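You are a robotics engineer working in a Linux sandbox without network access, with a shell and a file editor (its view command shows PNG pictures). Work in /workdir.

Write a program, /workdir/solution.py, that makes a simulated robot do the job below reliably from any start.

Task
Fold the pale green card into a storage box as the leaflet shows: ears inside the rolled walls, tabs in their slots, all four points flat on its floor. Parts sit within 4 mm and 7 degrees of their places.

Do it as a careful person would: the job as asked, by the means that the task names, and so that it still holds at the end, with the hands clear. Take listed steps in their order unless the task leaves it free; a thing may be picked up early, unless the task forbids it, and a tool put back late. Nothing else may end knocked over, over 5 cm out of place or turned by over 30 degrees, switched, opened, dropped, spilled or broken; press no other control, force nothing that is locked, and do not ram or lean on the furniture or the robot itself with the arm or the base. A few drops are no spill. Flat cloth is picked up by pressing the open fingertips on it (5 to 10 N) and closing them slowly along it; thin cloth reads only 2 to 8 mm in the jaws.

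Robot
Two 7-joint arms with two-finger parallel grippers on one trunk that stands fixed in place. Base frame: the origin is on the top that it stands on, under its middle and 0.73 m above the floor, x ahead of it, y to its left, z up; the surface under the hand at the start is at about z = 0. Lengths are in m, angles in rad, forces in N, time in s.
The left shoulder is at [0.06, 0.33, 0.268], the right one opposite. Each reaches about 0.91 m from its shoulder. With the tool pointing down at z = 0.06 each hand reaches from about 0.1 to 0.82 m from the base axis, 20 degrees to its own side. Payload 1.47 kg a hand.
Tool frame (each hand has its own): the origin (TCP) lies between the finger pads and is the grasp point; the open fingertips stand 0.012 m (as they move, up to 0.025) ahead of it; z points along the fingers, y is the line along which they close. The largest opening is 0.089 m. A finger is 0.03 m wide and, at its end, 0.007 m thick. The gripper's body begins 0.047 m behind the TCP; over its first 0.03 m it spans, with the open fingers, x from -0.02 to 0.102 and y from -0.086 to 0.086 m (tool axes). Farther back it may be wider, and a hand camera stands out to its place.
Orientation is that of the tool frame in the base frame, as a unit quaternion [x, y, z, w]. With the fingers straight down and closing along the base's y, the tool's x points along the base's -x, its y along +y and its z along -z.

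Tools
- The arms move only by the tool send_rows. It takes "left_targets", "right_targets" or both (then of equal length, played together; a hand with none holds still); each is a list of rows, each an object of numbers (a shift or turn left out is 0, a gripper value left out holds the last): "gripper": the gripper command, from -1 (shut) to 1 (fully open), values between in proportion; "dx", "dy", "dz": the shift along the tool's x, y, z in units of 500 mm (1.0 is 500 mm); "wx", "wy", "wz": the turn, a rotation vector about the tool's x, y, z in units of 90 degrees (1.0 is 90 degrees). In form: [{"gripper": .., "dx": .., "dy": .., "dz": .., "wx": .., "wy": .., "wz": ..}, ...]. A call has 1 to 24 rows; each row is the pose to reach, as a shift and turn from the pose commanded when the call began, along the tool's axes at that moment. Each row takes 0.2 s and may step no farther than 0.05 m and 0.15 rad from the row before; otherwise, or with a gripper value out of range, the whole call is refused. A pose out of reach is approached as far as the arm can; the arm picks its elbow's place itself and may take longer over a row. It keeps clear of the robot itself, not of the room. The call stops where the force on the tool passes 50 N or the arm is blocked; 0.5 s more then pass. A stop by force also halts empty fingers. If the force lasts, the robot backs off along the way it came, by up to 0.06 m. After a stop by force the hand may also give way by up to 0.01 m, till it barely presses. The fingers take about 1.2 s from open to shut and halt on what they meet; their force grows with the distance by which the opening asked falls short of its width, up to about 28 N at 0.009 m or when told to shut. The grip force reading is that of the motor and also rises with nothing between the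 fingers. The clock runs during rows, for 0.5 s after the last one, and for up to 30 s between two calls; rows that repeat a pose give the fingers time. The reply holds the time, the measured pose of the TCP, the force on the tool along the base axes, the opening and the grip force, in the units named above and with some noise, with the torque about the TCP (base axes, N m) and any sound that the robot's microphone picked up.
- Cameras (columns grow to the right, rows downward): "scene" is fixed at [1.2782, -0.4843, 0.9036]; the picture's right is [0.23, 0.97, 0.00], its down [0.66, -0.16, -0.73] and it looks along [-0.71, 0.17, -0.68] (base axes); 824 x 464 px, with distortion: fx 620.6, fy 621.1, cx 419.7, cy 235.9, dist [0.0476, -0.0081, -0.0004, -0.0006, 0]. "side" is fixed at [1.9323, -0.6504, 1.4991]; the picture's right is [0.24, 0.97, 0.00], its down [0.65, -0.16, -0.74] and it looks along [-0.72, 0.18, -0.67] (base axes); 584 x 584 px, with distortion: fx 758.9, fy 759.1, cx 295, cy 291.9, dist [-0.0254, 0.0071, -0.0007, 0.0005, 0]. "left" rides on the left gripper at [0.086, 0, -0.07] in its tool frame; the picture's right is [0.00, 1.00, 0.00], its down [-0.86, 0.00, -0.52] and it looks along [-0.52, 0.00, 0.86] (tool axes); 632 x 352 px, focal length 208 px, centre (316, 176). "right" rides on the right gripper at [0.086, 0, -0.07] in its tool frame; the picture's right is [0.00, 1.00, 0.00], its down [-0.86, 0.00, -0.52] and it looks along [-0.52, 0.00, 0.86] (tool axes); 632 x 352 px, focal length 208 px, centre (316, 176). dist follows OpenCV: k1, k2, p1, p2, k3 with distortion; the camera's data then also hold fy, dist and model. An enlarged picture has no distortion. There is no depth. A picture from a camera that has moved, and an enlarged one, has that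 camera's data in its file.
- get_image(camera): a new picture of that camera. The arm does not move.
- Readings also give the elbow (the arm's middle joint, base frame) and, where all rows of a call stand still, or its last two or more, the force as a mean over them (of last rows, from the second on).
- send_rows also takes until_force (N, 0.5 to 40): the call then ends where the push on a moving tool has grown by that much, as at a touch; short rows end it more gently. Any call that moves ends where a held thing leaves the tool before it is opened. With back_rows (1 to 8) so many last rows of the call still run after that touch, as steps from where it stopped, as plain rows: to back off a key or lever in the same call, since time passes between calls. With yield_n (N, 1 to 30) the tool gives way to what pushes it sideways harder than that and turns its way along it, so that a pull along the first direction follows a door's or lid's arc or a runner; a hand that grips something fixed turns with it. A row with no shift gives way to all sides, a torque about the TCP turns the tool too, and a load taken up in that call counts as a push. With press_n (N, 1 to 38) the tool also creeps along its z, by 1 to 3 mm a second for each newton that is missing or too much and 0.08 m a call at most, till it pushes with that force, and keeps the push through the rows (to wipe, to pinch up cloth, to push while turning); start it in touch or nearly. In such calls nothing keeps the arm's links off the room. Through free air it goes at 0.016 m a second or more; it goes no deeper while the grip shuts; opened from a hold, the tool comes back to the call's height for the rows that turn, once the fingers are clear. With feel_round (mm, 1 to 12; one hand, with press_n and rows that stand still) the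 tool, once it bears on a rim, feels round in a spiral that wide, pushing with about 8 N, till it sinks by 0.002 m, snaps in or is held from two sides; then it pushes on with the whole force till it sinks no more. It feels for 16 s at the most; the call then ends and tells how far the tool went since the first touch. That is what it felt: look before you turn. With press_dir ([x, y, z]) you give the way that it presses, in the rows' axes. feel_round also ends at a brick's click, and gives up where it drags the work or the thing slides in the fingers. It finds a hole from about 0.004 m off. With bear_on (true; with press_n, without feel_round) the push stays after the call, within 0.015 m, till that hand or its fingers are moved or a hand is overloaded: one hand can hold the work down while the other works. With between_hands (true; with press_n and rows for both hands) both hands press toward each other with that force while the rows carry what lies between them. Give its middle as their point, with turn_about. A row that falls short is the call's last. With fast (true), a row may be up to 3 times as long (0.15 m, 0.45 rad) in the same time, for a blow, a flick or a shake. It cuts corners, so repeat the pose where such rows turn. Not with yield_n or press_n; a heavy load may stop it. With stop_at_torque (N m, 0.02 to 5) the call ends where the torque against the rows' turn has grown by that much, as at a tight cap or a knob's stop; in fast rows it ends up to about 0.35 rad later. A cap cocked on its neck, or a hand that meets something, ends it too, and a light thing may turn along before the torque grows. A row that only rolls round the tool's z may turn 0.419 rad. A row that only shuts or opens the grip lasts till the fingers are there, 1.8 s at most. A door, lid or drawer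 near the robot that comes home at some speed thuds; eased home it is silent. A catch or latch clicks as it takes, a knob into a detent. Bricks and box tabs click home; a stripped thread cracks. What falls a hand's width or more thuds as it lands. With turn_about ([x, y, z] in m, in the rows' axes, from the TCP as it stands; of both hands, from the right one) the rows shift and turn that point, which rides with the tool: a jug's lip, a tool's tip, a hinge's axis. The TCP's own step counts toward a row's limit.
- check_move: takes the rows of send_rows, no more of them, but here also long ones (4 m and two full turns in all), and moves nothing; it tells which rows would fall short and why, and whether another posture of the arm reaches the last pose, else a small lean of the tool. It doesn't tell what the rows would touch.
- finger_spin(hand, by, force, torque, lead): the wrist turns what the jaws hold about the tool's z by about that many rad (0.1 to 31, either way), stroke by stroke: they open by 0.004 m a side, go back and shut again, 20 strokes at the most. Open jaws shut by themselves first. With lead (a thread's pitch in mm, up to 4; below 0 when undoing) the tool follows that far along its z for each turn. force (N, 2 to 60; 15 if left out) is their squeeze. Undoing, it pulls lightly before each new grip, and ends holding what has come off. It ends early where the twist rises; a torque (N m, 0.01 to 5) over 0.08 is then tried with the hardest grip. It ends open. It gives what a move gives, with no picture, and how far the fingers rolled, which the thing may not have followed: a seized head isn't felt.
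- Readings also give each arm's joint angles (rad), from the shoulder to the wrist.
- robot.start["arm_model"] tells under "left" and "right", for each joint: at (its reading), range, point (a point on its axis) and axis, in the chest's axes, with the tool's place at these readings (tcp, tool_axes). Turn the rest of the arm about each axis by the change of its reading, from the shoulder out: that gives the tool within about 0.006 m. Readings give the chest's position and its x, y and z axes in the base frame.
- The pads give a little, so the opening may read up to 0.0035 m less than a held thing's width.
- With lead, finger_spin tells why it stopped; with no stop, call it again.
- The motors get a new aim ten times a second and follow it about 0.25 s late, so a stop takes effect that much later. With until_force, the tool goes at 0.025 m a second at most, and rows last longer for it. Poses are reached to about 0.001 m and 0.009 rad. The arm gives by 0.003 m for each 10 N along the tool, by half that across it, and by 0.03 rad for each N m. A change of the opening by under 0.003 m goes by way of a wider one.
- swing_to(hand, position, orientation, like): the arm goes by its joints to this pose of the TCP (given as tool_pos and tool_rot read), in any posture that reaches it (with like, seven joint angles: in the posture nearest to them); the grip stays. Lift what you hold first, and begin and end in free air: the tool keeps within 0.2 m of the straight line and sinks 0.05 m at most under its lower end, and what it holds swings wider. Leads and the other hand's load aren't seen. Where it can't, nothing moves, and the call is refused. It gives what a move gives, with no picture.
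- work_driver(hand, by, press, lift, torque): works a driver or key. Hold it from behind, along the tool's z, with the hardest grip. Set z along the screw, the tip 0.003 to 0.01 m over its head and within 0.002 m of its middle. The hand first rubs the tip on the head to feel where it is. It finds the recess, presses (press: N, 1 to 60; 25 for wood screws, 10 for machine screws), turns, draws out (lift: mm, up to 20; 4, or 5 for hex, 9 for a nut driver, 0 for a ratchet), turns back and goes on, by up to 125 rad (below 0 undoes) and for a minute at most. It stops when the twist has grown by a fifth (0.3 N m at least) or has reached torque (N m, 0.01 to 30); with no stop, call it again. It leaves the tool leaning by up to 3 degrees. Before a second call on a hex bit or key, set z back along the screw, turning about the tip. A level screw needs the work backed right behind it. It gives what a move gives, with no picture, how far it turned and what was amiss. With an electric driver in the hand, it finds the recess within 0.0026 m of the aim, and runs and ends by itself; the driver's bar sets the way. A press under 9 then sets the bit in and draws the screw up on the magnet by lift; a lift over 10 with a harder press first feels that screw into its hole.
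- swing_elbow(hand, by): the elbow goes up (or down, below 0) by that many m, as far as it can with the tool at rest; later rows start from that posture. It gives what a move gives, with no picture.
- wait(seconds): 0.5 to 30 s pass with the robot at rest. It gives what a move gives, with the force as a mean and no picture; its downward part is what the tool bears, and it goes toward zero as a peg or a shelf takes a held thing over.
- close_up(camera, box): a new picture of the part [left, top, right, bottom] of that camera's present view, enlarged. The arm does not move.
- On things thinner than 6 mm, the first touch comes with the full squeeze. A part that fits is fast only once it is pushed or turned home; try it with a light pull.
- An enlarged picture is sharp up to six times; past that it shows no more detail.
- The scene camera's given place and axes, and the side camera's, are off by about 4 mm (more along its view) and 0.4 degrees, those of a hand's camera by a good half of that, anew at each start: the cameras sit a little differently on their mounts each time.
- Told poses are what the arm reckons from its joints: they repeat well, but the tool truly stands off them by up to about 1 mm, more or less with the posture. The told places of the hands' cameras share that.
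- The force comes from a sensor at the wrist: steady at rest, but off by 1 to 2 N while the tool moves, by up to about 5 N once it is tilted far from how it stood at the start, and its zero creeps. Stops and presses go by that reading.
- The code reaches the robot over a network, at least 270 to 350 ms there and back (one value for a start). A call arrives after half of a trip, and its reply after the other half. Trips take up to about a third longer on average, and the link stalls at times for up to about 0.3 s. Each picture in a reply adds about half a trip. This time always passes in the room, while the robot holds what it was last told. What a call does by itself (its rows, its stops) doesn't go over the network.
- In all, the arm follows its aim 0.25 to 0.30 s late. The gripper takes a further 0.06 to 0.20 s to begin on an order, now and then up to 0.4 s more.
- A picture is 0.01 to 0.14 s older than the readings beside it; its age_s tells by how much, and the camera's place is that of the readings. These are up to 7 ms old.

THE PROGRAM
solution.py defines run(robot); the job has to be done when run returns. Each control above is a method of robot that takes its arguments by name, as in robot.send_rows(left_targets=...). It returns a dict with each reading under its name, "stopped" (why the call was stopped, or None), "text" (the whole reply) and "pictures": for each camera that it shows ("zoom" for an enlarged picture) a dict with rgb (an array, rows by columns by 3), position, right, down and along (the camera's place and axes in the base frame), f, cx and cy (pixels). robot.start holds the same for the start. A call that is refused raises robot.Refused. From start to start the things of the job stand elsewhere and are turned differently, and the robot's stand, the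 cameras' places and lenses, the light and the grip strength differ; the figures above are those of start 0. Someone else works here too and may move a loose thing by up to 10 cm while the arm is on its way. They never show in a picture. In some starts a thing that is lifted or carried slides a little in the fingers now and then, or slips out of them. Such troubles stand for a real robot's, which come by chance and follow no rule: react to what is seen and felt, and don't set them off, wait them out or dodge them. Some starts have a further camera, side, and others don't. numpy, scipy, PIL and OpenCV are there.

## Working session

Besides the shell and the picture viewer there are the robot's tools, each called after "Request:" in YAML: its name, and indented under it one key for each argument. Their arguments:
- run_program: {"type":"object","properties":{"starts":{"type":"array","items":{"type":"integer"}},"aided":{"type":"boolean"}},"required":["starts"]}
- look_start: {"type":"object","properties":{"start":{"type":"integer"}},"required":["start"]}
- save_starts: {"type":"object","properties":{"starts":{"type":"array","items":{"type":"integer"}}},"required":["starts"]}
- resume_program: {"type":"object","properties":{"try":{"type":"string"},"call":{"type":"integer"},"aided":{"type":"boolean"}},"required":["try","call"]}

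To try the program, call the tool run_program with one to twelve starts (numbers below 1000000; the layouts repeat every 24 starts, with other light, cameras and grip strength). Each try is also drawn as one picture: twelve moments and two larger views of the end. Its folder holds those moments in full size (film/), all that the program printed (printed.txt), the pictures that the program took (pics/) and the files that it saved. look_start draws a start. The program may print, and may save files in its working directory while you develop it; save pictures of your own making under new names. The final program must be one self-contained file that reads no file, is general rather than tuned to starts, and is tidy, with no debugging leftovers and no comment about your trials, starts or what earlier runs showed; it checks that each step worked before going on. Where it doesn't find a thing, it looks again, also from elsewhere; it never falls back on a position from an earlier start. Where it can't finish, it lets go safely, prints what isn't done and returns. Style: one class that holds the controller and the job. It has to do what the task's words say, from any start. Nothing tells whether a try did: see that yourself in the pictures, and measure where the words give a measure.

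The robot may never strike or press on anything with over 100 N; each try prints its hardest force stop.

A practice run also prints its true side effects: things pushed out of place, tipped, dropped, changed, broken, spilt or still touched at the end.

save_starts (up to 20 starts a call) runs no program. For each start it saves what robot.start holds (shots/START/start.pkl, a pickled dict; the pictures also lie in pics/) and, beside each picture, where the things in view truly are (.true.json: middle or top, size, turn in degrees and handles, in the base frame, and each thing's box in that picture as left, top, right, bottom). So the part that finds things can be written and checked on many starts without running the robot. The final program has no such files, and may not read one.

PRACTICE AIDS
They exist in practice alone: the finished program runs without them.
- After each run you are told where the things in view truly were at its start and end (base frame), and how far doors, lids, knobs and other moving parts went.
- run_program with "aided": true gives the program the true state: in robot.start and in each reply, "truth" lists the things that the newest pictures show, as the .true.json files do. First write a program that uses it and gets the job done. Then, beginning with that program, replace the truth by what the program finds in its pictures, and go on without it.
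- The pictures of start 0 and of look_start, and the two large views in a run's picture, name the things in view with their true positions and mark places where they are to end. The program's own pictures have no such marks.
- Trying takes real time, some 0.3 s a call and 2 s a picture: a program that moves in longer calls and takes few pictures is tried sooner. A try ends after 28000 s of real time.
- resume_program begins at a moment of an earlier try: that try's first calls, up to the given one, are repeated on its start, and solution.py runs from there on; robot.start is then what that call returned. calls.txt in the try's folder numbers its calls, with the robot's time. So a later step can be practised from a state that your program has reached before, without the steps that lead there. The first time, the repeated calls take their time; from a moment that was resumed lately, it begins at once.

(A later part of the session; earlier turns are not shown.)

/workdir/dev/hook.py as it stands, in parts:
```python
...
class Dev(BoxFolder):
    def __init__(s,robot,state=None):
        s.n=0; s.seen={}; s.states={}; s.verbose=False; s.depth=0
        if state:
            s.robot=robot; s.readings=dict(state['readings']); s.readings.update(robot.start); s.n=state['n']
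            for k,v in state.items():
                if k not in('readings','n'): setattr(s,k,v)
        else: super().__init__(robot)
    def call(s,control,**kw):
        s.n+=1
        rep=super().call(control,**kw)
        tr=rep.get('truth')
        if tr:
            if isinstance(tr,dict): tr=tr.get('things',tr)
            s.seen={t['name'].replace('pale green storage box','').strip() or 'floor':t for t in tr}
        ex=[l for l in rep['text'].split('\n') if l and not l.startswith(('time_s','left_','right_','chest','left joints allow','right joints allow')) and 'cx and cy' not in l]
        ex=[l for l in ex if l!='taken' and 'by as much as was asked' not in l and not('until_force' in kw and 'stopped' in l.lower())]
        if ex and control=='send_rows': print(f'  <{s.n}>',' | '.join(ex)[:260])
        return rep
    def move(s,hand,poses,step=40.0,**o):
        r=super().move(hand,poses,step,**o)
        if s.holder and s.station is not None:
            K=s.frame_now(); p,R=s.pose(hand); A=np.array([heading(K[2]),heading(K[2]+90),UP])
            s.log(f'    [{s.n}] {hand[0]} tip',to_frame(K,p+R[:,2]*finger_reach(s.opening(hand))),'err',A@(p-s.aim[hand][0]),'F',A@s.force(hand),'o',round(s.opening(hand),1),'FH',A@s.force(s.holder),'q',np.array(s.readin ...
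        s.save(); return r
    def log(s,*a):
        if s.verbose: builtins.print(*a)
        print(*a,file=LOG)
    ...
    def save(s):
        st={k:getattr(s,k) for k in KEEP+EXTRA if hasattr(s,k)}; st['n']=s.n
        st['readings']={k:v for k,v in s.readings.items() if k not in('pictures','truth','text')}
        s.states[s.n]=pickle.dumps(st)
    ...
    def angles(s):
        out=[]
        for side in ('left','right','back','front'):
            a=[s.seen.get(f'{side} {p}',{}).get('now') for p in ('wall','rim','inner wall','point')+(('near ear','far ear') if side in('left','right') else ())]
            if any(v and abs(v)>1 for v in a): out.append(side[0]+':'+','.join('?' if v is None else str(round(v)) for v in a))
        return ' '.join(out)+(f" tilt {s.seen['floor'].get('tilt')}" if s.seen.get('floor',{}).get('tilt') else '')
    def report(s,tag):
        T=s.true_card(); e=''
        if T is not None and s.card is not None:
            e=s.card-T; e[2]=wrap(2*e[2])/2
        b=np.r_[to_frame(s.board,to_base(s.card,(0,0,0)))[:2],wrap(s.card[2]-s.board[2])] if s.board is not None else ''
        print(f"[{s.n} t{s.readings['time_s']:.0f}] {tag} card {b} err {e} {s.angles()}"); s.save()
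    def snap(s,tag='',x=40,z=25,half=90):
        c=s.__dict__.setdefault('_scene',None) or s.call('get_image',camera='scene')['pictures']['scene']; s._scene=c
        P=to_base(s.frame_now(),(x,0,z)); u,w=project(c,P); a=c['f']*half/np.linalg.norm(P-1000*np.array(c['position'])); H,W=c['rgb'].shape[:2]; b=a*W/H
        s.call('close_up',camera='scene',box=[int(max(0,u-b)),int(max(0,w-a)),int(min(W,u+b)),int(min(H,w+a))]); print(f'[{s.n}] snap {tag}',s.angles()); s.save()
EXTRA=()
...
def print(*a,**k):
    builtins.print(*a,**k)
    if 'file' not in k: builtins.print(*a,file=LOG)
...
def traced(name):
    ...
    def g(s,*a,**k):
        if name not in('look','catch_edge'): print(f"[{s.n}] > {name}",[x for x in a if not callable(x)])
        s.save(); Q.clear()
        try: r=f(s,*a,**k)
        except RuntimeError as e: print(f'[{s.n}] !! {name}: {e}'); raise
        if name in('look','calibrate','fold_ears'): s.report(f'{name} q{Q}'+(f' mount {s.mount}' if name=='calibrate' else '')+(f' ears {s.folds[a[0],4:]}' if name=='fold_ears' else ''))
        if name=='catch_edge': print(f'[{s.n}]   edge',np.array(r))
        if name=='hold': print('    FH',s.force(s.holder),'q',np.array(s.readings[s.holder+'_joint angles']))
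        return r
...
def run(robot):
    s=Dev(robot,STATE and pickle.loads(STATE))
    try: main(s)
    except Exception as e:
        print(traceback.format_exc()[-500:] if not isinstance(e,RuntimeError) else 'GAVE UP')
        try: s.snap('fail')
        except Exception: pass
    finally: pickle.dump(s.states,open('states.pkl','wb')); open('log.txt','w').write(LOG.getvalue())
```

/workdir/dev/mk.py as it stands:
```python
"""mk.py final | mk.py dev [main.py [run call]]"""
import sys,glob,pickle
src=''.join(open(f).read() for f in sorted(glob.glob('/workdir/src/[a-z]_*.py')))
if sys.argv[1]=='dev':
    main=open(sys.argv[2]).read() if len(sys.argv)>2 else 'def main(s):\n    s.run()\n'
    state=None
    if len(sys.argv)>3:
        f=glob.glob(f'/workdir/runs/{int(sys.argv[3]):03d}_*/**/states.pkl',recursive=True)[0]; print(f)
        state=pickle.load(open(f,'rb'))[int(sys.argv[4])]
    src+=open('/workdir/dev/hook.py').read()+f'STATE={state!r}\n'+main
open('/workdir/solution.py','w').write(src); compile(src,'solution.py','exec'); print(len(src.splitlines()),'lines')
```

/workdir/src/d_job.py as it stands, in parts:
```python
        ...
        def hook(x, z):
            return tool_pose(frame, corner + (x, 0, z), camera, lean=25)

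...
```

Request:
run_program:
  starts: [0,16,17,9]
  aided: true

```text
start 0: the program ran to its end; ended at 43 s after 17 calls; force stops 0; side effects: none; picture: runs/050_start0/film.png
truly, at the start (base frame, m): pale green storage box middle [0.513, -0.325, 0.01], turned -179.0 degrees; storage box leaflet middle [0.342, -0.506, 0.142], turned 136.0 degrees; pale green storage box right point middle [0.339, -0.33, 0.01], turned to -0.0 degrees (shut -90.0, open 0.0); pale green storage box front point middle [0.509, -0.152, 0.01], turned to -0.0 degrees (shut -90.0, open 0.0); pale green storage box right inner wall middle [0.379, -0.329, 0.01], turned to -0.0 degrees (shut 90.0, open 0.0); pale green storage box front inner wall middle [0.51, -0.192, 0.01], turned to -0.0 degrees (shut 90.0, open 0.0); pale green storage box right rim middle [0.406, -0.328, 0.01], turned to -0.0 degrees (shut 90.0, open 0.0); pale green storage box right far ear middle [0.436, -0.399, 0.01], turned to -0.0 degrees (shut 90.0, open 0.0); pale green storage box front rim middle [0.51, -0.218, 0.01], turned to -0.0 degrees (shut 90.0, open 0.0); pale green storage box right wall middle [0.433, -0.328, 0.01], turned to -0.0 degrees (shut 90.0, open 0.0); storage box board middle [0.456, -0.385, 0.005], turned 136.0 degrees; pale green storage box front wall middle [0.511, -0.245, 0.01], turned to -0.0 degrees (shut 90.0, open 0.0); pale green storage box right near ear middle [0.432, -0.256, 0.01], turned to -0.0 degrees (shut 90.0, open 0.0); pale green storage box left far ear middle [0.591, -0.251, 0.01], turned to -0.0 degrees (shut 90.0, open 0.0); pale green storage box back wall middle [0.515, -0.406, 0.01], turned to -0.0 degrees (shut 90.0, open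 0.0); pale green storage box back rim middle [0.516, -0.433, 0.01], turned to -0.0 degrees (shut 90.0, open 0.0)
truly, at the end (base frame, m): pale green storage box middle [0.513, -0.325, 0.01], turned -179.0 degrees; pale green storage box right wall middle [0.433, -0.328, 0.01], turned to -0.0 degrees (shut 90.0, open 0.0); pale green storage box back wall middle [0.515, -0.406, 0.01], turned to -0.0 degrees (shut 90.0, open 0.0); storage box board middle [0.456, -0.385, 0.005], turned 136.0 degrees; pale green storage box right far ear middle [0.436, -0.399, 0.01], turned to -0.0 degrees (shut 90.0, open 0.0); pale green storage box right rim middle [0.406, -0.328, 0.01], turned to -0.0 degrees (shut 90.0, open 0.0); pale green storage box front wall middle [0.511, -0.245, 0.01], turned to -0.0 degrees (shut 90.0, open 0.0); pale green storage box back rim middle [0.516, -0.433, 0.01], turned to -0.0 degrees (shut 90.0, open 0.0); pale green storage box left wall middle [0.593, -0.323, 0.01], turned to -0.0 degrees (shut 90.0, open 0.0); pale green storage box right near ear middle [0.432, -0.256, 0.01], turned to -0.0 degrees (shut 90.0, open 0.0); pale green storage box left near ear middle [0.594, -0.395, 0.01], turned to -0.0 degrees (shut 90.0, open 0.0); pale green storage box right inner wall middle [0.379, -0.329, 0.01], turned to -0.0 degrees (shut 90.0, open 0.0); pale green storage box front rim middle [0.51, -0.218, 0.01], turned to -0.0 degrees (shut 90.0, open 0.0); pale green storage box back inner wall middle [0.517, -0.459, 0.01], turned to -0.0 degrees (shut 90.0, open 0.0); pale green storage box left rim middle [0.621, -0.323, 0.01], turned to -0.0 degrees (shut 90.0, open 0.0); pale green storage box left far ear middle [0.591, -0.251, 0.01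], turned to -0.0 degrees (shut 90.0, open 0.0)
truly, parts that move: pale green storage box right point turns from -90 (shut) to 0 (open) degrees: -0 at the start, -0 to -0 on the way, -0 at the end; pale green storage box front point turns from -90 (shut) to 0 (open) degrees: -0 at the start, -0 to -0 on the way, -0 at the end; pale green storage box right inner wall turns from 90 (shut) to 0 (open) degrees: -0 at the start, -0 to -0 on the way, -0 at the end; pale green storage box front inner wall turns from 90 (shut) to 0 (open) degrees: -0 at the start, -0 to -0 on the way, -0 at the end; pale green storage box right rim turns from 90 (shut) to 0 (open) degrees: -0 at the start, -0 to -0 on the way, -0 at the end; pale green storage box right far ear turns from 90 (shut) to 0 (open) degrees: -0 at the start, -0 to -0 on the way, -0 at the end; pale green storage box front rim turns from 90 (shut) to 0 (open) degrees: -0 at the start, -0 to -0 on the way, -0 at the end; pale green storage box right wall turns from 90 (shut) to 0 (open) degrees: -0 at the start, -0 to -0 on the way, -0 at the end
[7] > calibrate []
[17 t42] calibrate q[0.99, 0.59, 0.99, 0.99, 0.99] mount [1.1 0.7 3.5 0.  0.2 0. ] card [  -4.2  -83.9 -134.6] err [-0.3 -0.2 -0.1]

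start 16: the program ran to its end; ended at 42 s after 17 calls; force stops 0; side effects: none; picture: runs/050_start16/film.png
truly, at the start (base frame, m): pale green storage box middle [0.326, 0.427, 0.01], turned 4.0 degrees; pale green storage box right far ear middle [0.4, 0.504, 0.01], turned to -0.0 degrees (shut 90.0, open 0.0); pale green storage box back wall middle [0.32, 0.507, 0.01], turned to -0.0 degrees (shut 90.0, open 0.0); pale green storage box back rim middle [0.318, 0.534, 0.01], turned to -0.0 degrees (shut 90.0, open 0.0); pale green storage box right wall middle [0.406, 0.433, 0.01], turned to -0.0 degrees (shut 90.0, open 0.0); pale green storage box right rim middle [0.433, 0.435, 0.01], turned to 0.0 degrees (shut 90.0, open 0.0); pale green storage box back inner wall middle [0.316, 0.56, 0.01], turned to 0.0 degrees (shut 90.0, open 0.0); pale green storage box right inner wall middle [0.459, 0.437, 0.01], turned to 0.0 degrees (shut 90.0, open 0.0); pale green storage box back point middle [0.313, 0.6, 0.01], turned to -0.0 degrees (shut -90.0, open 0.0); storage box leaflet middle [0.583, 0.271, 0.142], turned -133.0 degrees; pale green storage box right point middle [0.499, 0.44, 0.01], turned to -0.0 degrees (shut -90.0, open 0.0); pale green storage box left near ear middle [0.241, 0.493, 0.01], turned to -0.0 degrees (shut 90.0, open 0.0); pale green storage box right near ear middle [0.41, 0.361, 0.01], turned to -0.0 degrees (shut 90.0, open 0.0); storage box board middle [0.461, 0.385, 0.005], turned -133.0 degrees; pale green storage box left wall middle [0.246, 0.421, 0.01], turned to -0.0 degrees (shut 90.0, open 0.0); pale green storage box front wall middle [0.332, 0.347, 0.01], turned to -0.0 degrees (shut 90.0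, open 0.0)
truly, at the end (base frame, m): pale green storage box middle [0.326, 0.427, 0.01], turned 4.0 degrees; pale green storage box right wall middle [0.406, 0.433, 0.01], turned to -0.0 degrees (shut 90.0, open 0.0); pale green storage box front wall middle [0.332, 0.347, 0.01], turned to -0.0 degrees (shut 90.0, open 0.0); pale green storage box right near ear middle [0.41, 0.361, 0.01], turned to -0.0 degrees (shut 90.0, open 0.0); pale green storage box right rim middle [0.433, 0.435, 0.01], turned to 0.0 degrees (shut 90.0, open 0.0); pale green storage box back wall middle [0.32, 0.507, 0.01], turned to -0.0 degrees (shut 90.0, open 0.0); pale green storage box front rim middle [0.334, 0.32, 0.01], turned to 0.0 degrees (shut 90.0, open 0.0); pale green storage box left wall middle [0.246, 0.421, 0.01], turned to -0.0 degrees (shut 90.0, open 0.0); pale green storage box right far ear middle [0.4, 0.504, 0.01], turned to -0.0 degrees (shut 90.0, open 0.0); pale green storage box left far ear middle [0.252, 0.349, 0.01], turned to -0.0 degrees (shut 90.0, open 0.0); pale green storage box right inner wall middle [0.459, 0.437, 0.01], turned to 0.0 degrees (shut 90.0, open 0.0); pale green storage box front inner wall middle [0.336, 0.293, 0.01], turned to 0.0 degrees (shut 90.0, open 0.0); pale green storage box back rim middle [0.318, 0.534, 0.01], turned to -0.0 degrees (shut 90.0, open 0.0); pale green storage box left rim middle [0.219, 0.419, 0.01], turned to 0.0 degrees (shut 90.0, open 0.0); pale green storage box left near ear middle [0.241, 0.493, 0.01], turned to -0.0 degrees (shut 90.0, open 0.0); storage box board middle [0.461, 0.385, 0.005], turned -133.0 degrees
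truly, parts that move: pale green storage box right far ear turns from 90 (shut) to 0 (open) degrees: -0 at the start, -0 to -0 on the way, -0 at the end; pale green storage box back wall turns from 90 (shut) to 0 (open) degrees: -0 at the start, -0 to -0 on the way, -0 at the end; pale green storage box back rim turns from 90 (shut) to 0 (open) degrees: -0 at the start, -0 to -0 on the way, -0 at the end; pale green storage box right wall turns from 90 (shut) to 0 (open) degrees: -0 at the start, -0 to -0 on the way, -0 at the end; pale green storage box right rim turns from 90 (shut) to 0 (open) degrees: 0 at the start, 0 to 0 on the way, 0 at the end; pale green storage box back inner wall turns from 90 (shut) to 0 (open) degrees: 0 at the start, 0 to 0 on the way, 0 at the end; pale green storage box right inner wall turns from 90 (shut) to 0 (open) degrees: 0 at the start, 0 to 0 on the way, 0 at the end; pale green storage box back point turns from -90 (shut) to 0 (open) degrees: -0 at the start, -0 to -0 on the way, -0 at the end
[7] > calibrate []
[17 t42] calibrate q[0.53, 0.99, 0.97, 1.0, 0.98] mount [-2.1  2.  -3.3  0.  -0.1 -0.1] card [  58.1 -130.7  136.3] err [-0.6 -0.7  0. ]

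start 17: the program ran to its end; ended at 40 s after 16 calls; force stops 0; side effects: none; picture: runs/050_start17/film.png
truly, at the start (base frame, m): pale green storage box middle [0.567, -0.343, 0.01], turned 179.0 degrees; storage box leaflet middle [0.389, -0.516, 0.142], turned 134.0 degrees; pale green storage box front point middle [0.57, -0.17, 0.01], turned to -0.0 degrees (shut -90.0, open 0.0); pale green storage box right far ear middle [0.487, -0.414, 0.01], turned to -0.0 degrees (shut 90.0, open 0.0); pale green storage box right point middle [0.393, -0.341, 0.01], turned to -0.0 degrees (shut -90.0, open 0.0); pale green storage box right inner wall middle [0.434, -0.341, 0.01], turned to -0.0 degrees (shut 90.0, open 0.0); pale green storage box front inner wall middle [0.569, -0.21, 0.01], turned to -0.0 degrees (shut 90.0, open 0.0); storage box board middle [0.508, -0.401, 0.005], turned 134.0 degrees; pale green storage box right rim middle [0.46, -0.342, 0.01], turned to -0.0 degrees (shut 90.0, open 0.0); pale green storage box back point middle [0.564, -0.517, 0.01], turned to -0.0 degrees (shut -90.0, open 0.0); pale green storage box front rim middle [0.569, -0.236, 0.01], turned to -0.0 degrees (shut 90.0, open 0.0); pale green storage box back inner wall middle [0.565, -0.477, 0.01], turned to -0.0 degrees (shut 90.0, open 0.0); pale green storage box right wall middle [0.487, -0.342, 0.01], turned to -0.0 degrees (shut 90.0, open 0.0); pale green storage box back rim middle [0.566, -0.451, 0.01], turned to -0.0 degrees (shut 90.0, open 0.0); pale green storage box right near ear middle [0.489, -0.27, 0.01], turned to -0.0 degrees (shut 90.0, open 0.0); pale green storage box back wall middle [0.566, -0.424, 0.01], turned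 to -0.0 degrees (shut 90.0, open 0.0)
truly, at the end (base frame, m): pale green storage box middle [0.567, -0.343, 0.01], turned 179.0 degrees; pale green storage box back wall middle [0.566, -0.424, 0.01], turned to -0.0 degrees (shut 90.0, open 0.0); pale green storage box right wall middle [0.487, -0.342, 0.01], turned to -0.0 degrees (shut 90.0, open 0.0); storage box board middle [0.508, -0.401, 0.005], turned 134.0 degrees; pale green storage box right far ear middle [0.487, -0.414, 0.01], turned to -0.0 degrees (shut 90.0, open 0.0); pale green storage box back rim middle [0.566, -0.451, 0.01], turned to -0.0 degrees (shut 90.0, open 0.0); pale green storage box left wall middle [0.647, -0.345, 0.01], turned to -0.0 degrees (shut 90.0, open 0.0); pale green storage box right rim middle [0.46, -0.342, 0.01], turned to -0.0 degrees (shut 90.0, open 0.0); pale green storage box front wall middle [0.569, -0.263, 0.01], turned to -0.0 degrees (shut 90.0, open 0.0); pale green storage box right near ear middle [0.489, -0.27, 0.01], turned to -0.0 degrees (shut 90.0, open 0.0); pale green storage box left near ear middle [0.645, -0.417, 0.01], turned to -0.0 degrees (shut 90.0, open 0.0); pale green storage box back inner wall middle [0.565, -0.477, 0.01], turned to -0.0 degrees (shut 90.0, open 0.0); pale green storage box right inner wall middle [0.434, -0.341, 0.01], turned to -0.0 degrees (shut 90.0, open 0.0); pale green storage box left rim middle [0.675, -0.345, 0.01], turned to -0.0 degrees (shut 90.0, open 0.0); pale green storage box front rim middle [0.569, -0.236, 0.01], turned to -0.0 degrees (shut 90.0, open 0.0); pale green storage box left far ear middle [0.648, -0.273, 0.01], turned to -0.0 degrees (shut 90.0, open 0.0)
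truly, parts that move: pale green storage box front point turns from -90 (shut) to 0 (open) degrees: -0 at the start, -0 to -0 on the way, -0 at the end; pale green storage box right far ear turns from 90 (shut) to 0 (open) degrees: -0 at the start, -0 to -0 on the way, -0 at the end; pale green storage box right point turns from -90 (shut) to 0 (open) degrees: -0 at the start, -0 to -0 on the way, -0 at the end; pale green storage box right inner wall turns from 90 (shut) to 0 (open) degrees: -0 at the start, -0 to -0 on the way, -0 at the end; pale green storage box front inner wall turns from 90 (shut) to 0 (open) degrees: -0 at the start, -0 to -0 on the way, -0 at the end; pale green storage box right rim turns from 90 (shut) to 0 (open) degrees: -0 at the start, -0 to -0 on the way, -0 at the end; pale green storage box back point turns from -90 (shut) to 0 (open) degrees: -0 at the start, -0 to -0 on the way, -0 at the end; pale green storage box front rim turns from 90 (shut) to 0 (open) degrees: -0 at the start, -0 to -0 on the way, -0 at the end
[6] > calibrate []
[16 t40] calibrate q[0.99, 0.57, 0.98, 0.98, 1.0] mount [-0.1  0.1 -8.2  0.2 -0.1 -0. ] card [  -1.4  -84.6 -134.9] err [-0.5  0.5 -0. ]

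start 9: the program ran to its end; ended at 41 s after 17 calls; force stops 0; side effects: none; picture: runs/050_start9/film.png
truly, at the start (base frame, m): pale green storage box middle [0.417, 0.476, 0.01], turned -87.0 degrees; pale green storage box back wall middle [0.497, 0.48, 0.01], turned to -0.0 degrees (shut 90.0, open 0.0); pale green storage box right wall middle [0.421, 0.396, 0.01], turned to -0.0 degrees (shut 90.0, open 0.0); storage box board middle [0.478, 0.42, 0.005], turned -132.0 degrees; pale green storage box back rim middle [0.525, 0.481, 0.01], turned to -0.0 degrees (shut 90.0, open 0.0); pale green storage box right far ear middle [0.493, 0.4, 0.01], turned to -0.0 degrees (shut 90.0, open 0.0); pale green storage box left wall middle [0.413, 0.556, 0.01], turned to -0.0 degrees (shut 90.0, open 0.0); pale green storage box front wall middle [0.337, 0.471, 0.01], turned to -0.0 degrees (shut 90.0, open 0.0); pale green storage box right rim middle [0.423, 0.368, 0.01], turned to -0.0 degrees (shut 90.0, open 0.0); pale green storage box left near ear middle [0.485, 0.558, 0.01], turned to -0.0 degrees (shut 90.0, open 0.0); storage box leaflet middle [0.602, 0.309, 0.142], turned -132.0 degrees; pale green storage box back inner wall middle [0.551, 0.482, 0.01], turned to -0.0 degrees (shut 90.0, open 0.0); pale green storage box right near ear middle [0.349, 0.393, 0.01], turned to -0.0 degrees (shut 90.0, open 0.0); pale green storage box left rim middle [0.412, 0.583, 0.01], turned to -0.0 degrees (shut 90.0, open 0.0); pale green storage box left far ear middle [0.341, 0.551, 0.01], turned to -0.0 degrees (shut 90.0, open 0.0); pale green storage box right inner wall middle [0.424, 0.342, 0.01], turned to -0.0 degrees (shut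 90.0, open 0.0)
truly, at the end (base frame, m): pale green storage box middle [0.417, 0.476, 0.01], turned -87.0 degrees; pale green storage box back wall middle [0.497, 0.48, 0.01], turned to -0.0 degrees (shut 90.0, open 0.0); pale green storage box right wall middle [0.421, 0.396, 0.01], turned to -0.0 degrees (shut 90.0, open 0.0); storage box board middle [0.478, 0.42, 0.005], turned -132.0 degrees; pale green storage box right far ear middle [0.493, 0.4, 0.01], turned to -0.0 degrees (shut 90.0, open 0.0); pale green storage box left wall middle [0.413, 0.556, 0.01], turned to -0.0 degrees (shut 90.0, open 0.0); pale green storage box front wall middle [0.337, 0.471, 0.01], turned to -0.0 degrees (shut 90.0, open 0.0); pale green storage box back rim middle [0.525, 0.481, 0.01], turned to -0.0 degrees (shut 90.0, open 0.0); pale green storage box right rim middle [0.423, 0.368, 0.01], turned to -0.0 degrees (shut 90.0, open 0.0); pale green storage box right near ear middle [0.349, 0.393, 0.01], turned to -0.0 degrees (shut 90.0, open 0.0); pale green storage box left near ear middle [0.485, 0.558, 0.01], turned to -0.0 degrees (shut 90.0, open 0.0); pale green storage box back inner wall middle [0.551, 0.482, 0.01], turned to -0.0 degrees (shut 90.0, open 0.0); pale green storage box left rim middle [0.412, 0.583, 0.01], turned to -0.0 degrees (shut 90.0, open 0.0); pale green storage box right inner wall middle [0.424, 0.342, 0.01], turned to -0.0 degrees (shut 90.0, open 0.0); pale green storage box front rim middle [0.31, 0.47, 0.01], turned to -0.0 degrees (shut 90.0, open 0.0); pale green storage box left far ear middle [0.341, 0.551, 0.01], turned to -0.0 degrees (shut 90.0, open 0.0)
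truly, parts that move: pale green storage box back wall turns from 90 (shut) to 0 (open) degrees: -0 at the start, -0 to -0 on the way, -0 at the end; pale green storage box right wall turns from 90 (shut) to 0 (open) degrees: -0 at the start, -0 to -0 on the way, -0 at the end; pale green storage box back rim turns from 90 (shut) to 0 (open) degrees: -0 at the start, -0 to -0 on the way, -0 at the end; pale green storage box right far ear turns from 90 (shut) to 0 (open) degrees: -0 at the start, -0 to -0 on the way, -0 at the end; pale green storage box left wall turns from 90 (shut) to 0 (open) degrees: -0 at the start, -0 to -0 on the way, -0 at the end; pale green storage box front wall turns from 90 (shut) to 0 (open) degrees: -0 at the start, -0 to -0 on the way, -0 at the end; pale green storage box right rim turns from 90 (shut) to 0 (open) degrees: -0 at the start, -0 to -0 on the way, -0 at the end; pale green storage box left near ear turns from 90 (shut) to 0 (open) degrees: -0 at the start, -0 to -0 on the way, -0 at the end
[7] > calibrate []
[17 t41] calibrate q[0.97, 0.52, 0.96, 1.0, 0.97] mount [-0.4 -0.5 -0.6 -0.2  0.1 -0.1] card [   0.4  -86.6 -135.4] err [-0.4  0.  -0.3]
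```

```bash
cd /workdir; for d in runs/05*; do echo $d $(stat -c %y $d/solution.py | cut -c12-19) $(stat -c %y $d/printed.txt | cut -c12-19) $(tail -1 $d/calls.txt); done
```

```text
runs/050_start0 21:01:07 21:02:38 17 42.9 s get_image
runs/050_start16 21:01:06 21:02:35 17 42.0 s get_image
runs/050_start17 21:01:07 21:02:35 16 39.9 s get_image
runs/050_start9 21:01:05 21:02:28 17 41.2 s get_image
```

```bash
cd /workdir
python - <<'EOF'
h=open('/workdir/dev/hook.py').read()
h=h.replace("        s.save(); return r\n    def log","        if s.snapping and hand==s.worker and len(poses)>3: s.snap()\n        s.save(); return r\n    def log")
h=h.replace("s.verbose=False;","s.verbose=False; s.snapping=False;")
h=h.replace("        try: r=f(s,*a,**k)\n","        if name in SNAP: s.snapping=True\n        try: r=f(s,*a,**k)\n")
h=h.replace("        if name in('look','calibrate','fold_ears'):","        finally:\n            if name in SNAP: s.snapping=False\n        if name in('look','calibrate','fold_ears'):")
h=h.replace("Q=[]\n","Q=[]\nSNAP=('crease_flap','roll_flap','carry')\n")
h=h.replace("print(f'[{s.n}] snap {tag}',s.angles())","s.log(f'    [{s.n}] snap {tag}',s.angles())")
h=h.replace("if name not in('look','catch_edge'): print(","if name not in('look','catch_edge'): s.log(")
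h=h.replace("if name=='catch_edge': print(","if name=='catch_edge': s.log(").replace("if name=='hold': print(","if name=='hold': s.log(")
h=h.replace("print(f\"[{s.n} t{s.readings['time_s']:.0f}] {tag}","s.log(f\"[{s.n} t{s.readings['time_s']:.0f}] {tag}")
h=h.replace("if ex and control=='send_rows': print(","if ex and control=='send_rows': s.log(")
h=h.replace("    finally: pickle.dump","    finally: print('END',s.n,s.angles(),s.folds[:,0]); pickle.dump")
open('/workdir/dev/hook.py','w').write(h)
EOF
cat > dev/l.sh <<'EOF'
#!/bin/bash
# l.sh run start [all]
f=$(ls -d /workdir/runs/$(printf %03d $1)_*start$2*/log.txt | head -1)
if [ -n "$3" ]; then awk -v a=$3 -v b=${4:-9999} '{match($0,/[0-9]+/); n=substr($0,RSTART,RLENGTH)+0; if(n>=a&&n<=b)print}' $f | cut -c1-190; else grep -v '^    ' $f | cut -c1-200; fi
EOF
chmod +x dev/l.sh; python dev/mk.py dev
```

```text
890 lines
```

Request:
run_program:
  starts: [1,0,16,17]
  aided: true

```text
start 1: the program ran to its end; ended at 242 s after 111 calls; force stops 0; side effects: storage left point is still touched; picture: runs/051_start1/film.png
truly, at the start (base frame, m): pale green storage box middle [0.385, 0.436, 0.01], turned -91.0 degrees; pale green storage box left wall middle [0.386, 0.516, 0.01], turned to -0.0 degrees (shut 90.0, open 0.0); pale green storage box left rim middle [0.386, 0.543, 0.01], turned to -0.0 degrees (shut 90.0, open 0.0); pale green storage box left near ear middle [0.458, 0.514, 0.01], turned to -0.0 degrees (shut 90.0, open 0.0); pale green storage box left inner wall middle [0.387, 0.569, 0.01], turned to -0.0 degrees (shut 90.0, open 0.0); pale green storage box back wall middle [0.465, 0.435, 0.01], turned to -0.0 degrees (shut 90.0, open 0.0); pale green storage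 box left far ear middle [0.314, 0.516, 0.01], turned to -0.0 degrees (shut 90.0, open 0.0); pale green storage box back rim middle [0.492, 0.434, 0.01], turned to -0.0 degrees (shut 90.0, open 0.0); pale green storage box left point middle [0.387, 0.61, 0.01], turned to -0.0 degrees (shut -90.0, open 0.0); pale green storage box front wall middle [0.305, 0.437, 0.01], turned to -0.0 degrees (shut 90.0, open 0.0); pale green storage box back inner wall middle [0.519, 0.434, 0.01], turned to -0.0 degrees (shut 90.0, open 0.0); storage box board middle [0.442, 0.377, 0.005], turned -136.0 degrees; pale green storage box front rim middle [0.277, 0.437, 0.01], turned to -0.0 degrees (shut 90.0, open 0.0); pale green storage box right wall middle [0.384, 0.356, 0.01], turned to -0.0 degrees (shut 90.0, open 0.0); pale green storage box right far ear middle [0.456, 0.355, 0.01], turned to -0.0 degrees (shut 90.0, open 0.0); pale green storage box front inner wall middle [0.251, 0.438, 0.01], turned to -0.0 degrees (shut 90.0, open 0.0)
truly, at the end (base frame, m): pale green storage box middle [0.384, 0.402, 0.01], turned -91.0 degrees; pale green storage box left point middle [0.385, 0.493, 0.106], turned to -66.4 degrees (shut -90.0, open 0.0); pale green storage box left inner wall middle [0.385, 0.486, 0.073], turned to 1.7 degrees (shut 90.0, open 0.0); pale green storage box left rim middle [0.385, 0.492, 0.047], turned to 58.5 degrees (shut 90.0, open 0.0); pale green storage box left wall middle [0.385, 0.475, 0.028], turned to 44.2 degrees (shut 90.0, open 0.0); pale green storage box left near ear middle [0.44, 0.46, 0.041], turned to 82.2 degrees (shut 90.0, open 0.0); pale green storage box left far ear middle [0.33, 0.462, 0.041], turned to 84.5 degrees (shut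 90.0, open 0.0); pale green storage box back wall middle [0.464, 0.401, 0.01], turned to 0.2 degrees (shut 90.0, open 0.0); pale green storage box front wall middle [0.303, 0.403, 0.01], turned to 0.0 degrees (shut 90.0, open 0.0); storage box board middle [0.442, 0.376, 0.005], turned -136.0 degrees; pale green storage box back rim middle [0.491, 0.4, 0.01], turned to 0.2 degrees (shut 90.0, open 0.0); pale green storage box front rim middle [0.276, 0.404, 0.01], turned to -0.0 degrees (shut 90.0, open 0.0); pale green storage box back inner wall middle [0.517, 0.4, 0.01], turned to 0.2 degrees (shut 90.0, open 0.0); pale green storage box front inner wall middle [0.25, 0.404, 0.01], turned to -0.0 degrees (shut 90.0, open 0.0); pale green storage box right wall middle [0.382, 0.322, 0.01], turned to 0.4 degrees (shut 90.0, open 0.0); pale green storage box right far ear middle [0.454, 0.322, 0.01], turned to 0.6 degrees (shut 90.0, open 0.0)
truly, parts that move: pale green storage box left wall turns from 90 (shut) to 0 (open) degrees: -0 at the start, -0.1 to 82.1 on the way, 44.2 at the end; pale green storage box left rim turns from 90 (shut) to 0 (open) degrees: -0 at the start, -0 to 96.7 on the way, 58.5 at the end; pale green storage box left near ear turns from 90 (shut) to 0 (open) degrees: -0 at the start, -0 to 144.2 on the way, 82.2 at the end; pale green storage box left inner wall turns from 90 (shut) to 0 (open) degrees: -0 at the start, -0 to 13.3 on the way, 1.7 at the end; pale green storage box back wall turns from 90 (shut) to 0 (open) degrees: -0 at the start, -0 to 0.2 on the way, 0.2 at the end; pale green storage box left far ear turns from 90 (shut) to 0 (open) degrees: -0 at the start, -0 to 147.9 on the way, 84.5 at the end; pale green storage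 box back rim turns from 90 (shut) to 0 (open) degrees: -0 at the start, -0 to 0.2 on the way, 0.2 at the end; pale green storage box left point turns from -90 (shut) to 0 (open) degrees: -0 at the start, -136.1 to 83.4 on the way, -66.4 at the end
[110] !! roll_flap: the tab did not click
[110] !! fold_flap: the tab did not click
GAVE UP
END 111 l:44,58,2,-66,82,84 [48.  0.  0.  0.]

start 0: the program ran to its end; ended at 251 s after 111 calls; force stops 0; side effects: storage left point is still touched; picture: runs/051_start0/film.png
truly, at the start (base frame, m): pale green storage box middle [0.513, -0.325, 0.01], turned -179.0 degrees; storage box leaflet middle [0.342, -0.506, 0.142], turned 136.0 degrees; pale green storage box right point middle [0.339, -0.33, 0.01], turned to -0.0 degrees (shut -90.0, open 0.0); pale green storage box front point middle [0.509, -0.152, 0.01], turned to -0.0 degrees (shut -90.0, open 0.0); pale green storage box right inner wall middle [0.379, -0.329, 0.01], turned to -0.0 degrees (shut 90.0, open 0.0); pale green storage box front inner wall middle [0.51, -0.192, 0.01], turned to -0.0 degrees (shut 90.0, open 0.0); pale green storage box right rim middle [0.406, -0.328, 0.01], turned to -0.0 degrees (shut 90.0, open 0.0); pale green storage box right far ear middle [0.436, -0.399, 0.01], turned to -0.0 degrees (shut 90.0, open 0.0); pale green storage box front rim middle [0.51, -0.218, 0.01], turned to -0.0 degrees (shut 90.0, open 0.0); pale green storage box right wall middle [0.433, -0.328, 0.01], turned to -0.0 degrees (shut 90.0, open 0.0); storage box board middle [0.456, -0.385, 0.005], turned 136.0 degrees; pale green storage box front wall middle [0.511, -0.245, 0.01], turned to -0.0 degrees (shut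 90.0, open 0.0); pale green storage box right near ear middle [0.432, -0.256, 0.01], turned to -0.0 degrees (shut 90.0, open 0.0); pale green storage box left far ear middle [0.591, -0.251, 0.01], turned to -0.0 degrees (shut 90.0, open 0.0); pale green storage box back wall middle [0.515, -0.406, 0.01], turned to -0.0 degrees (shut 90.0, open 0.0); pale green storage box back rim middle [0.516, -0.433, 0.01], turned to -0.0 degrees (shut 90.0, open 0.0)
truly, at the end (base frame, m): pale green storage box middle [0.478, -0.327, 0.01], turned -178.0 degrees; pale green storage box left point middle [0.57, -0.324, 0.106], turned to -69.3 degrees (shut -90.0, open 0.0); pale green storage box left inner wall middle [0.563, -0.324, 0.073], turned to 28.7 degrees (shut 90.0, open 0.0); pale green storage box left rim middle [0.569, -0.324, 0.048], turned to 31.8 degrees (shut 90.0, open 0.0); pale green storage box left wall middle [0.55, -0.325, 0.028], turned to 45.1 degrees (shut 90.0, open 0.0); pale green storage box left near ear middle [0.538, -0.38, 0.041], turned to 83.1 degrees (shut 90.0, open 0.0); pale green storage box left far ear middle [0.535, -0.271, 0.041], turned to 84.7 degrees (shut 90.0, open 0.0); pale green storage box back wall middle [0.48, -0.407, 0.01], turned to 0.0 degrees (shut 90.0, open 0.0); pale green storage box front wall middle [0.476, -0.246, 0.01], turned to 0.0 degrees (shut 90.0, open 0.0); storage box board middle [0.456, -0.385, 0.005], turned 136.0 degrees; pale green storage box back rim middle [0.481, -0.434, 0.01], turned to 0.1 degrees (shut 90.0, open 0.0); pale green storage box front rim middle [0.475, -0.219, 0.01], turned to -0.0 degrees (shut 90.0, open 0.0); pale green storage box back inner wall middle [0.482, -0.46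, 0.01], turned to 0.0 degrees (shut 90.0, open 0.0); pale green storage box front inner wall middle [0.474, -0.193, 0.01], turned to -0.0 degrees (shut 90.0, open 0.0); pale green storage box right wall middle [0.398, -0.329, 0.01], turned to 0.5 degrees (shut 90.0, open 0.0); pale green storage box right far ear middle [0.401, -0.401, 0.01], turned to 0.3 degrees (shut 90.0, open 0.0)
truly, parts that move: pale green storage box right point turns from -90 (shut) to 0 (open) degrees: -0 at the start, -0 to -0 on the way, 0 at the end; pale green storage box front point turns from -90 (shut) to 0 (open) degrees: -0 at the start, -0 to -0 on the way, -0 at the end; pale green storage box right inner wall turns from 90 (shut) to 0 (open) degrees: -0 at the start, -0 to -0 on the way, -0 at the end; pale green storage box front inner wall turns from 90 (shut) to 0 (open) degrees: -0 at the start, -0 to -0 on the way, -0 at the end; pale green storage box right rim turns from 90 (shut) to 0 (open) degrees: -0 at the start, -0 to -0 on the way, -0 at the end; pale green storage box right far ear turns from 90 (shut) to 0 (open) degrees: -0 at the start, -0 to 0.3 on the way, 0.3 at the end; pale green storage box front rim turns from 90 (shut) to 0 (open) degrees: -0 at the start, -0 to -0 on the way, -0 at the end; pale green storage box right wall turns from 90 (shut) to 0 (open) degrees: -0 at the start, -0.1 to 0.5 on the way, 0.5 at the end
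[110] !! roll_flap: the tab did not click
[110] !! fold_flap: the tab did not click
GAVE UP
END 111 l:45,32,29,-69,83,85 [48.  0.  0.  0.]

start 16: the program ran to its end; ended at 374 s after 171 calls; force stops 0; side effects: storage right inner is still touched; picture: runs/051_start16/film.png
truly, at the start (base frame, m): pale green storage box middle [0.326, 0.427, 0.01], turned 4.0 degrees; pale green storage box right far ear middle [0.4, 0.504, 0.01], turned to -0.0 degrees (shut 90.0, open 0.0); pale green storage box back wall middle [0.32, 0.507, 0.01], turned to -0.0 degrees (shut 90.0, open 0.0); pale green storage box back rim middle [0.318, 0.534, 0.01], turned to -0.0 degrees (shut 90.0, open 0.0); pale green storage box right wall middle [0.406, 0.433, 0.01], turned to -0.0 degrees (shut 90.0, open 0.0); pale green storage box right rim middle [0.433, 0.435, 0.01], turned to 0.0 degrees (shut 90.0, open 0.0); pale green storage box back inner wall middle [0.316, 0.56, 0.01], turned to 0.0 degrees (shut 90.0, open 0.0); pale green storage box right inner wall middle [0.459, 0.437, 0.01], turned to 0.0 degrees (shut 90.0, open 0.0); pale green storage box back point middle [0.313, 0.6, 0.01], turned to -0.0 degrees (shut -90.0, open 0.0); storage box leaflet middle [0.583, 0.271, 0.142], turned -133.0 degrees; pale green storage box right point middle [0.499, 0.44, 0.01], turned to -0.0 degrees (shut -90.0, open 0.0); pale green storage box left near ear middle [0.241, 0.493, 0.01], turned to -0.0 degrees (shut 90.0, open 0.0); pale green storage box right near ear middle [0.41, 0.361, 0.01], turned to -0.0 degrees (shut 90.0, open 0.0); storage box board middle [0.461, 0.385, 0.005], turned -133.0 degrees; pale green storage box left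 wall middle [0.246, 0.421, 0.01], turned to -0.0 degrees (shut 90.0, open 0.0); pale green storage box front wall middle [0.332, 0.347, 0.01], turned to -0.0 degrees (shut 90.0, open 0.0)
truly, at the end (base frame, m): pale green storage box middle [0.367, 0.43, 0.01], turned -87.0 degrees; pale green storage box right inner wall middle [0.371, 0.366, 0.053], turned to 80.8 degrees (shut 90.0, open 0.0); pale green storage box right point middle [0.369, 0.396, 0.069], turned to -65.6 degrees (shut -90.0, open 0.0); pale green storage box right rim middle [0.372, 0.342, 0.05], turned to 49.0 degrees (shut 90.0, open 0.0); pale green storage box right near ear middle [0.315, 0.37, 0.041], turned to 83.3 degrees (shut 90.0, open 0.0); pale green storage box right wall middle [0.371, 0.358, 0.029], turned to 48.3 degrees (shut 90.0, open 0.0); pale green storage box right far ear middle [0.425, 0.376, 0.041], turned to 83.9 degrees (shut 90.0, open 0.0); pale green storage box front wall middle [0.287, 0.425, 0.01], turned to 0.1 degrees (shut 90.0, open 0.0); pale green storage box front rim middle [0.26, 0.424, 0.01], turned to -0.0 degrees (shut 90.0, open 0.0); storage box board middle [0.461, 0.384, 0.005], turned -133.0 degrees; pale green storage box back wall middle [0.447, 0.434, 0.01], turned to 0.0 degrees (shut 90.0, open 0.0); pale green storage box front inner wall middle [0.233, 0.422, 0.01], turned to -0.0 degrees (shut 90.0, open 0.0); pale green storage box back rim middle [0.474, 0.436, 0.01], turned to -0.0 degrees (shut 90.0, open 0.0); pale green storage box left wall middle [0.363, 0.51, 0.01], turned to 0.2 degrees (shut 90.0, open 0.0); pale green storage box left far ear middle [0.291, 0.505, 0.01], turned to 0.4 degrees (shut 90.0, open 0.0);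 pale green storage box back inner wall middle [0.501, 0.437, 0.01], turned to -0.0 degrees (shut 90.0, open 0.0)
truly, parts that move: pale green storage box right far ear turns from 90 (shut) to 0 (open) degrees: -0 at the start, -0 to 147.3 on the way, 83.9 at the end; pale green storage box back wall turns from 90 (shut) to 0 (open) degrees: -0 at the start, -0 to 0.1 on the way, 0 at the end; pale green storage box back rim turns from 90 (shut) to 0 (open) degrees: -0 at the start, -0 to -0 on the way, -0 at the end; pale green storage box right wall turns from 90 (shut) to 0 (open) degrees: -0 at the start, -0.5 to 89.2 on the way, 48.3 at the end; pale green storage box right rim turns from 90 (shut) to 0 (open) degrees: 0 at the start, -0.1 to 82.5 on the way, 49 at the end; pale green storage box back inner wall turns from 90 (shut) to 0 (open) degrees: 0 at the start, 0 to 0 on the way, -0 at the end; pale green storage box right inner wall turns from 90 (shut) to 0 (open) degrees: 0 at the start, 0 to 127.9 on the way, 80.8 at the end; pale green storage box back point turns from -90 (shut) to 0 (open) degrees: -0 at the start, -0 to -0 on the way, -0 at the end
[170] !! hold: the right hand felt nothing under it
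[170] !! fold_flap: the right hand felt nothing under it
GAVE UP
END 171 r:48,49,81,-66,83,84 [90.  0.  0.  0.]

start 17: the program ran to its end; ended at 297 s after 136 calls; force stops 0; side effects: none; picture: runs/051_start17/film.png
truly, at the start (base frame, m): pale green storage box middle [0.567, -0.343, 0.01], turned 179.0 degrees; storage box leaflet middle [0.389, -0.516, 0.142], turned 134.0 degrees; pale green storage box front point middle [0.57, -0.17, 0.01], turned to -0.0 degrees (shut -90.0, open 0.0); pale green storage box right far ear middle [0.487, -0.414, 0.01], turned to -0.0 degrees (shut 90.0, open 0.0); pale green storage box right point middle [0.393, -0.341, 0.01], turned to -0.0 degrees (shut -90.0, open 0.0); pale green storage box right inner wall middle [0.434, -0.341, 0.01], turned to -0.0 degrees (shut 90.0, open 0.0); pale green storage box front inner wall middle [0.569, -0.21, 0.01], turned to -0.0 degrees (shut 90.0, open 0.0); storage box board middle [0.508, -0.401, 0.005], turned 134.0 degrees; pale green storage box right rim middle [0.46, -0.342, 0.01], turned to -0.0 degrees (shut 90.0, open 0.0); pale green storage box back point middle [0.564, -0.517, 0.01], turned to -0.0 degrees (shut -90.0, open 0.0); pale green storage box front rim middle [0.569, -0.236, 0.01], turned to -0.0 degrees (shut 90.0, open 0.0); pale green storage box back inner wall middle [0.565, -0.477, 0.01], turned to -0.0 degrees (shut 90.0, open 0.0); pale green storage box right wall middle [0.487, -0.342, 0.01], turned to -0.0 degrees (shut 90.0, open 0.0); pale green storage box back rim middle [0.566, -0.451, 0.01], turned to -0.0 degrees (shut 90.0, open 0.0); pale green storage box right near ear middle [0.489, -0.27, 0.01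], turned to -0.0 degrees (shut 90.0, open 0.0); pale green storage box back wall middle [0.566, -0.424, 0.01], turned to -0.0 degrees (shut 90.0, open 0.0)
truly, at the end (base frame, m): pale green storage box middle [0.468, -0.256, 0.01], turned 178.0 degrees; pale green storage box left point middle [0.563, -0.259, 0.099], turned to -70.6 degrees (shut -90.0, open 0.0); pale green storage box left inner wall middle [0.557, -0.259, 0.067], turned to 35.0 degrees (shut 90.0, open 0.0); pale green storage box left rim middle [0.564, -0.259, 0.042], turned to 37.5 degrees (shut 90.0, open 0.0); pale green storage box left wall middle [0.543, -0.258, 0.025], turned to 36.0 degrees (shut 90.0, open 0.0); pale green storage box left near ear middle [0.53, -0.313, 0.04], turned to 83.6 degrees (shut 90.0, open 0.0); pale green storage box left far ear middle [0.533, -0.203, 0.04], turned to 83.1 degrees (shut 90.0, open 0.0); pale green storage box back wall middle [0.465, -0.336, 0.01], turned to 0.3 degrees (shut 90.0, open 0.0); pale green storage box front wall middle [0.471, -0.176, 0.01], turned to 0.0 degrees (shut 90.0, open 0.0); pale green storage box back rim middle [0.464, -0.363, 0.01], turned to 0.4 degrees (shut 90.0, open 0.0); pale green storage box front rim middle [0.472, -0.148, 0.01], turned to -0.0 degrees (shut 90.0, open 0.0); storage box board middle [0.508, -0.401, 0.005], turned 134.0 degrees; pale green storage box back inner wall middle [0.463, -0.389, 0.011], turned to 0.3 degrees (shut 90.0, open 0.0); pale green storage box front inner wall middle [0.473, -0.122, 0.01], turned to -0.0 degrees (shut 90.0, open 0.0); pale green storage box right wall middle [0.388, -0.253, 0.01], turned to 0.2 degrees (shut 90.0, open 0.0); pale green storage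 box right far ear middle [0.386, -0.325, 0.01], turned to 0.5 degrees (shut 90.0, open 0.0)
truly, parts that move: pale green storage box front point turns from -90 (shut) to 0 (open) degrees: -0 at the start, -0 to -0 on the way, -0 at the end; pale green storage box right far ear turns from 90 (shut) to 0 (open) degrees: -0 at the start, -0 to 0.5 on the way, 0.5 at the end; pale green storage box right point turns from -90 (shut) to 0 (open) degrees: -0 at the start, -0 to -0 on the way, -0 at the end; pale green storage box right inner wall turns from 90 (shut) to 0 (open) degrees: -0 at the start, -0 to -0 on the way, -0 at the end; pale green storage box front inner wall turns from 90 (shut) to 0 (open) degrees: -0 at the start, -0 to -0 on the way, -0 at the end; pale green storage box right rim turns from 90 (shut) to 0 (open) degrees: -0 at the start, -0 to -0 on the way, -0 at the end; pale green storage box back point turns from -90 (shut) to 0 (open) degrees: -0 at the start, -0 to -0 on the way, -0 at the end; pale green storage box front rim turns from 90 (shut) to 0 (open) degrees: -0 at the start, -0 to -0 on the way, -0 at the end
[135] !! roll_flap: the tab did not click
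[135] !! fold_flap: the tab did not click
GAVE UP
END 136 l:36,38,35,-71,84,83 [48.  0.  0.  0.]
```

```bash
cd /workdir; for s in 1 0 16 17; do echo "== $s"; grep -v '^    ' runs/051_start$s/log.txt | grep -v '> fold_\|> hold' | cut -c1-200; done
```

```text
== 1
[7] > calibrate []
[17 t40] calibrate q[0.98, 0.51, 0.95, 1.0, 0.99] mount [ 0.2  1.4 -7.1 -0.   0.1  0. ] card [  -1.1  -87.  -134.8] err [0.1 0.5 0. ] 
[25 t59] look q[0.91] card [  -1.2  -86.9 -134.8] err [0.2 0.5 0. ] 
[36]   edge [91.3 -0.2]
[49]   edge [94.8 -0.1]
[59 t137] fold_ears q[0.98] ears [82. 84.] card [  -1.2  -86.2 -134.9] err [0.7 0.4 0. ] l:0,?,?,?,82,85
[59] > pinch_point [0]
[67]   edge [202.5  -0.2]
[75] > crease_flap [0]
[92 t208] look q[0.72] card [  -1.1  -86.2 -135. ] err [ 0.6  0.4 -0.2] l:41,49,1,-47,82,85
[92] > roll_flap [0]
[110] !! roll_flap: the tab did not click
[110] !! fold_flap: the tab did not click
GAVE UP
END 111 l:44,58,2,-66,82,84 [48.  0.  0.  0.]
== 0
[7] > calibrate []
[17 t41] calibrate q[0.99, 0.59, 0.99, 0.99, 0.99] mount [1.3 1.  3.7 0.  0.1 0.1] card [  -4.5  -84.1 -134.5] err [-0.  -0.2 -0. ] 
[25 t59] look q[0.97] card [  -4.3  -84.  -134.5] err [-0.2 -0.2  0. ] 
[35]   edge [91.8  0.2]
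[49]   edge [93.9  0. ]
[59 t139] fold_ears q[0.99] ears [82. 84.] card [  -4.6  -84.  -134.5] err [ 0.2 -0.6 -0. ] l:0,?,?,?,83,85
[59] > pinch_point [0]
[67]   edge [202.6   0.1]
[75] > crease_flap [0]
[92 t216] look q[0.76] card [  -4.4  -83.4 -134.6] err [-0.2 -0.9 -0. ] l:43,30,28,-52,83,85
[92] > roll_flap [0]
[110] !! roll_flap: the tab did not click
[110] !! fold_flap: the tab did not click
GAVE UP
END 111 l:45,32,29,-69,83,85 [48.  0.  0.  0.]
== 16
[7] > calibrate []
[17 t42] calibrate q[0.52, 0.99, 0.98, 0.99, 0.98] mount [-1.9  1.9 -3.3  0.  -0.1  0. ] card [  58.  -130.7  136.4] err [-0.5 -0.7  0.1] 
[25 t61] look q[0.97] card [  58.6 -130.6  136.4] err [-0.8 -1.2  0.1] 
[36]   edge [91.9  0.1]
[51]   edge [93.5 -0.1]
[61 t146] fold_ears q[0.96] ears [82. 84.] card [  58.9 -130.1  136.4] err [-0.5 -1.5  0.2] r:0,0,?,?,83,84
[65] > carry [array([365.1, 421.5, 453. ])]
[80 t184] look q[0.94] card [  36.5  -98.9 -134.6] err [-0.6 -1.1  0.2] r:0,0,?,?,84,84
[88 t199] look q[0.92] card [  36.3  -98.9 -134.6] err [-0.5 -0.9  0.3] r:0,?,?,?,83,84
[88] > pinch_point [0]
[95]   edge [203.7   0.1]
[103] > crease_flap [0]
[119 t270] look q[0.77] card [  36.4  -98.3 -134.7] err [-0.2 -1.2  0.1] r:45,25,42,-52,83,84
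[119] > roll_flap [0]
  <132> heard: click
[138 t304] look q[0.8] card [  36.9  -97.3 -134.9] err [-0.6 -0.7  0.2] r:88,80,99,-85,83,84
[138] > carry [array([365.1, 421.5, 273. ])]
[153 t339] look q[0.91] card [  19.7 -144.9   17.9] err [-0.5 -0.8  0.2] r:88,76,102,-85,83,84
[153] > carry [array([365.1, 421.5, 273. ])]
[166 t362] look q[0.64, 0.64] card [  28.4 -102.2   45.4] err [-0.6 -0.7  0.2] r:50,45,73,-66,83,84
[170] !! hold: the right hand felt nothing under it
[170] !! fold_flap: the right hand felt nothing under it
GAVE UP
END 171 r:48,49,81,-66,83,84 [90.  0.  0.  0.]
== 17
[6] > calibrate []
[16 t39] calibrate q[0.99, 0.58, 0.98, 0.99, 0.99] mount [ 0.1  0.1 -8.2  0.2 -0.1  0. ] card [  -1.3  -84.6 -134.9] err [-0.5  0.5  0. ] 
[24 t57] look q[0.98] card [  -1.4  -84.8 -134.9] err [-0.2  0.5  0.1] 
[32]   edge [93.3 -0.5]
[48]   edge [92.4 -0.5]
[58 t136] fold_ears q[0.98] ears [84. 84.] card [  -0.7  -84.2 -134.9] err [-0.7  0.5  0.1] l:0,?,?,?,84,83
[62] > carry [array([ 506. , -260.6,  359. ])]
[76 t171] look q[0.95] card [ 100.3  -99.1 -135.3] err [-0.6  0.5 -0. ] l:0,0,?,?,84,83
[84 t186] look q[0.95] card [ 100.3  -99.3 -135.4] err [-0.4  0.5 -0. ] l:0,?,?,?,84,83
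[84] > pinch_point [0]
[93]   edge [201.8  -0.7]
[101] > crease_flap [0]
[117 t262] look q[0.74] card [ 100.7  -99.1 -135.3] err [-0.4  0.5  0.1] l:45,27,35,-52,84,83
[117] > roll_flap [0]
[135] !! roll_flap: the tab did not click
[135] !! fold_flap: the tab did not click
GAVE UP
END 136 l:36,38,35,-71,84,83 [48.  0.  0.  0.]
```

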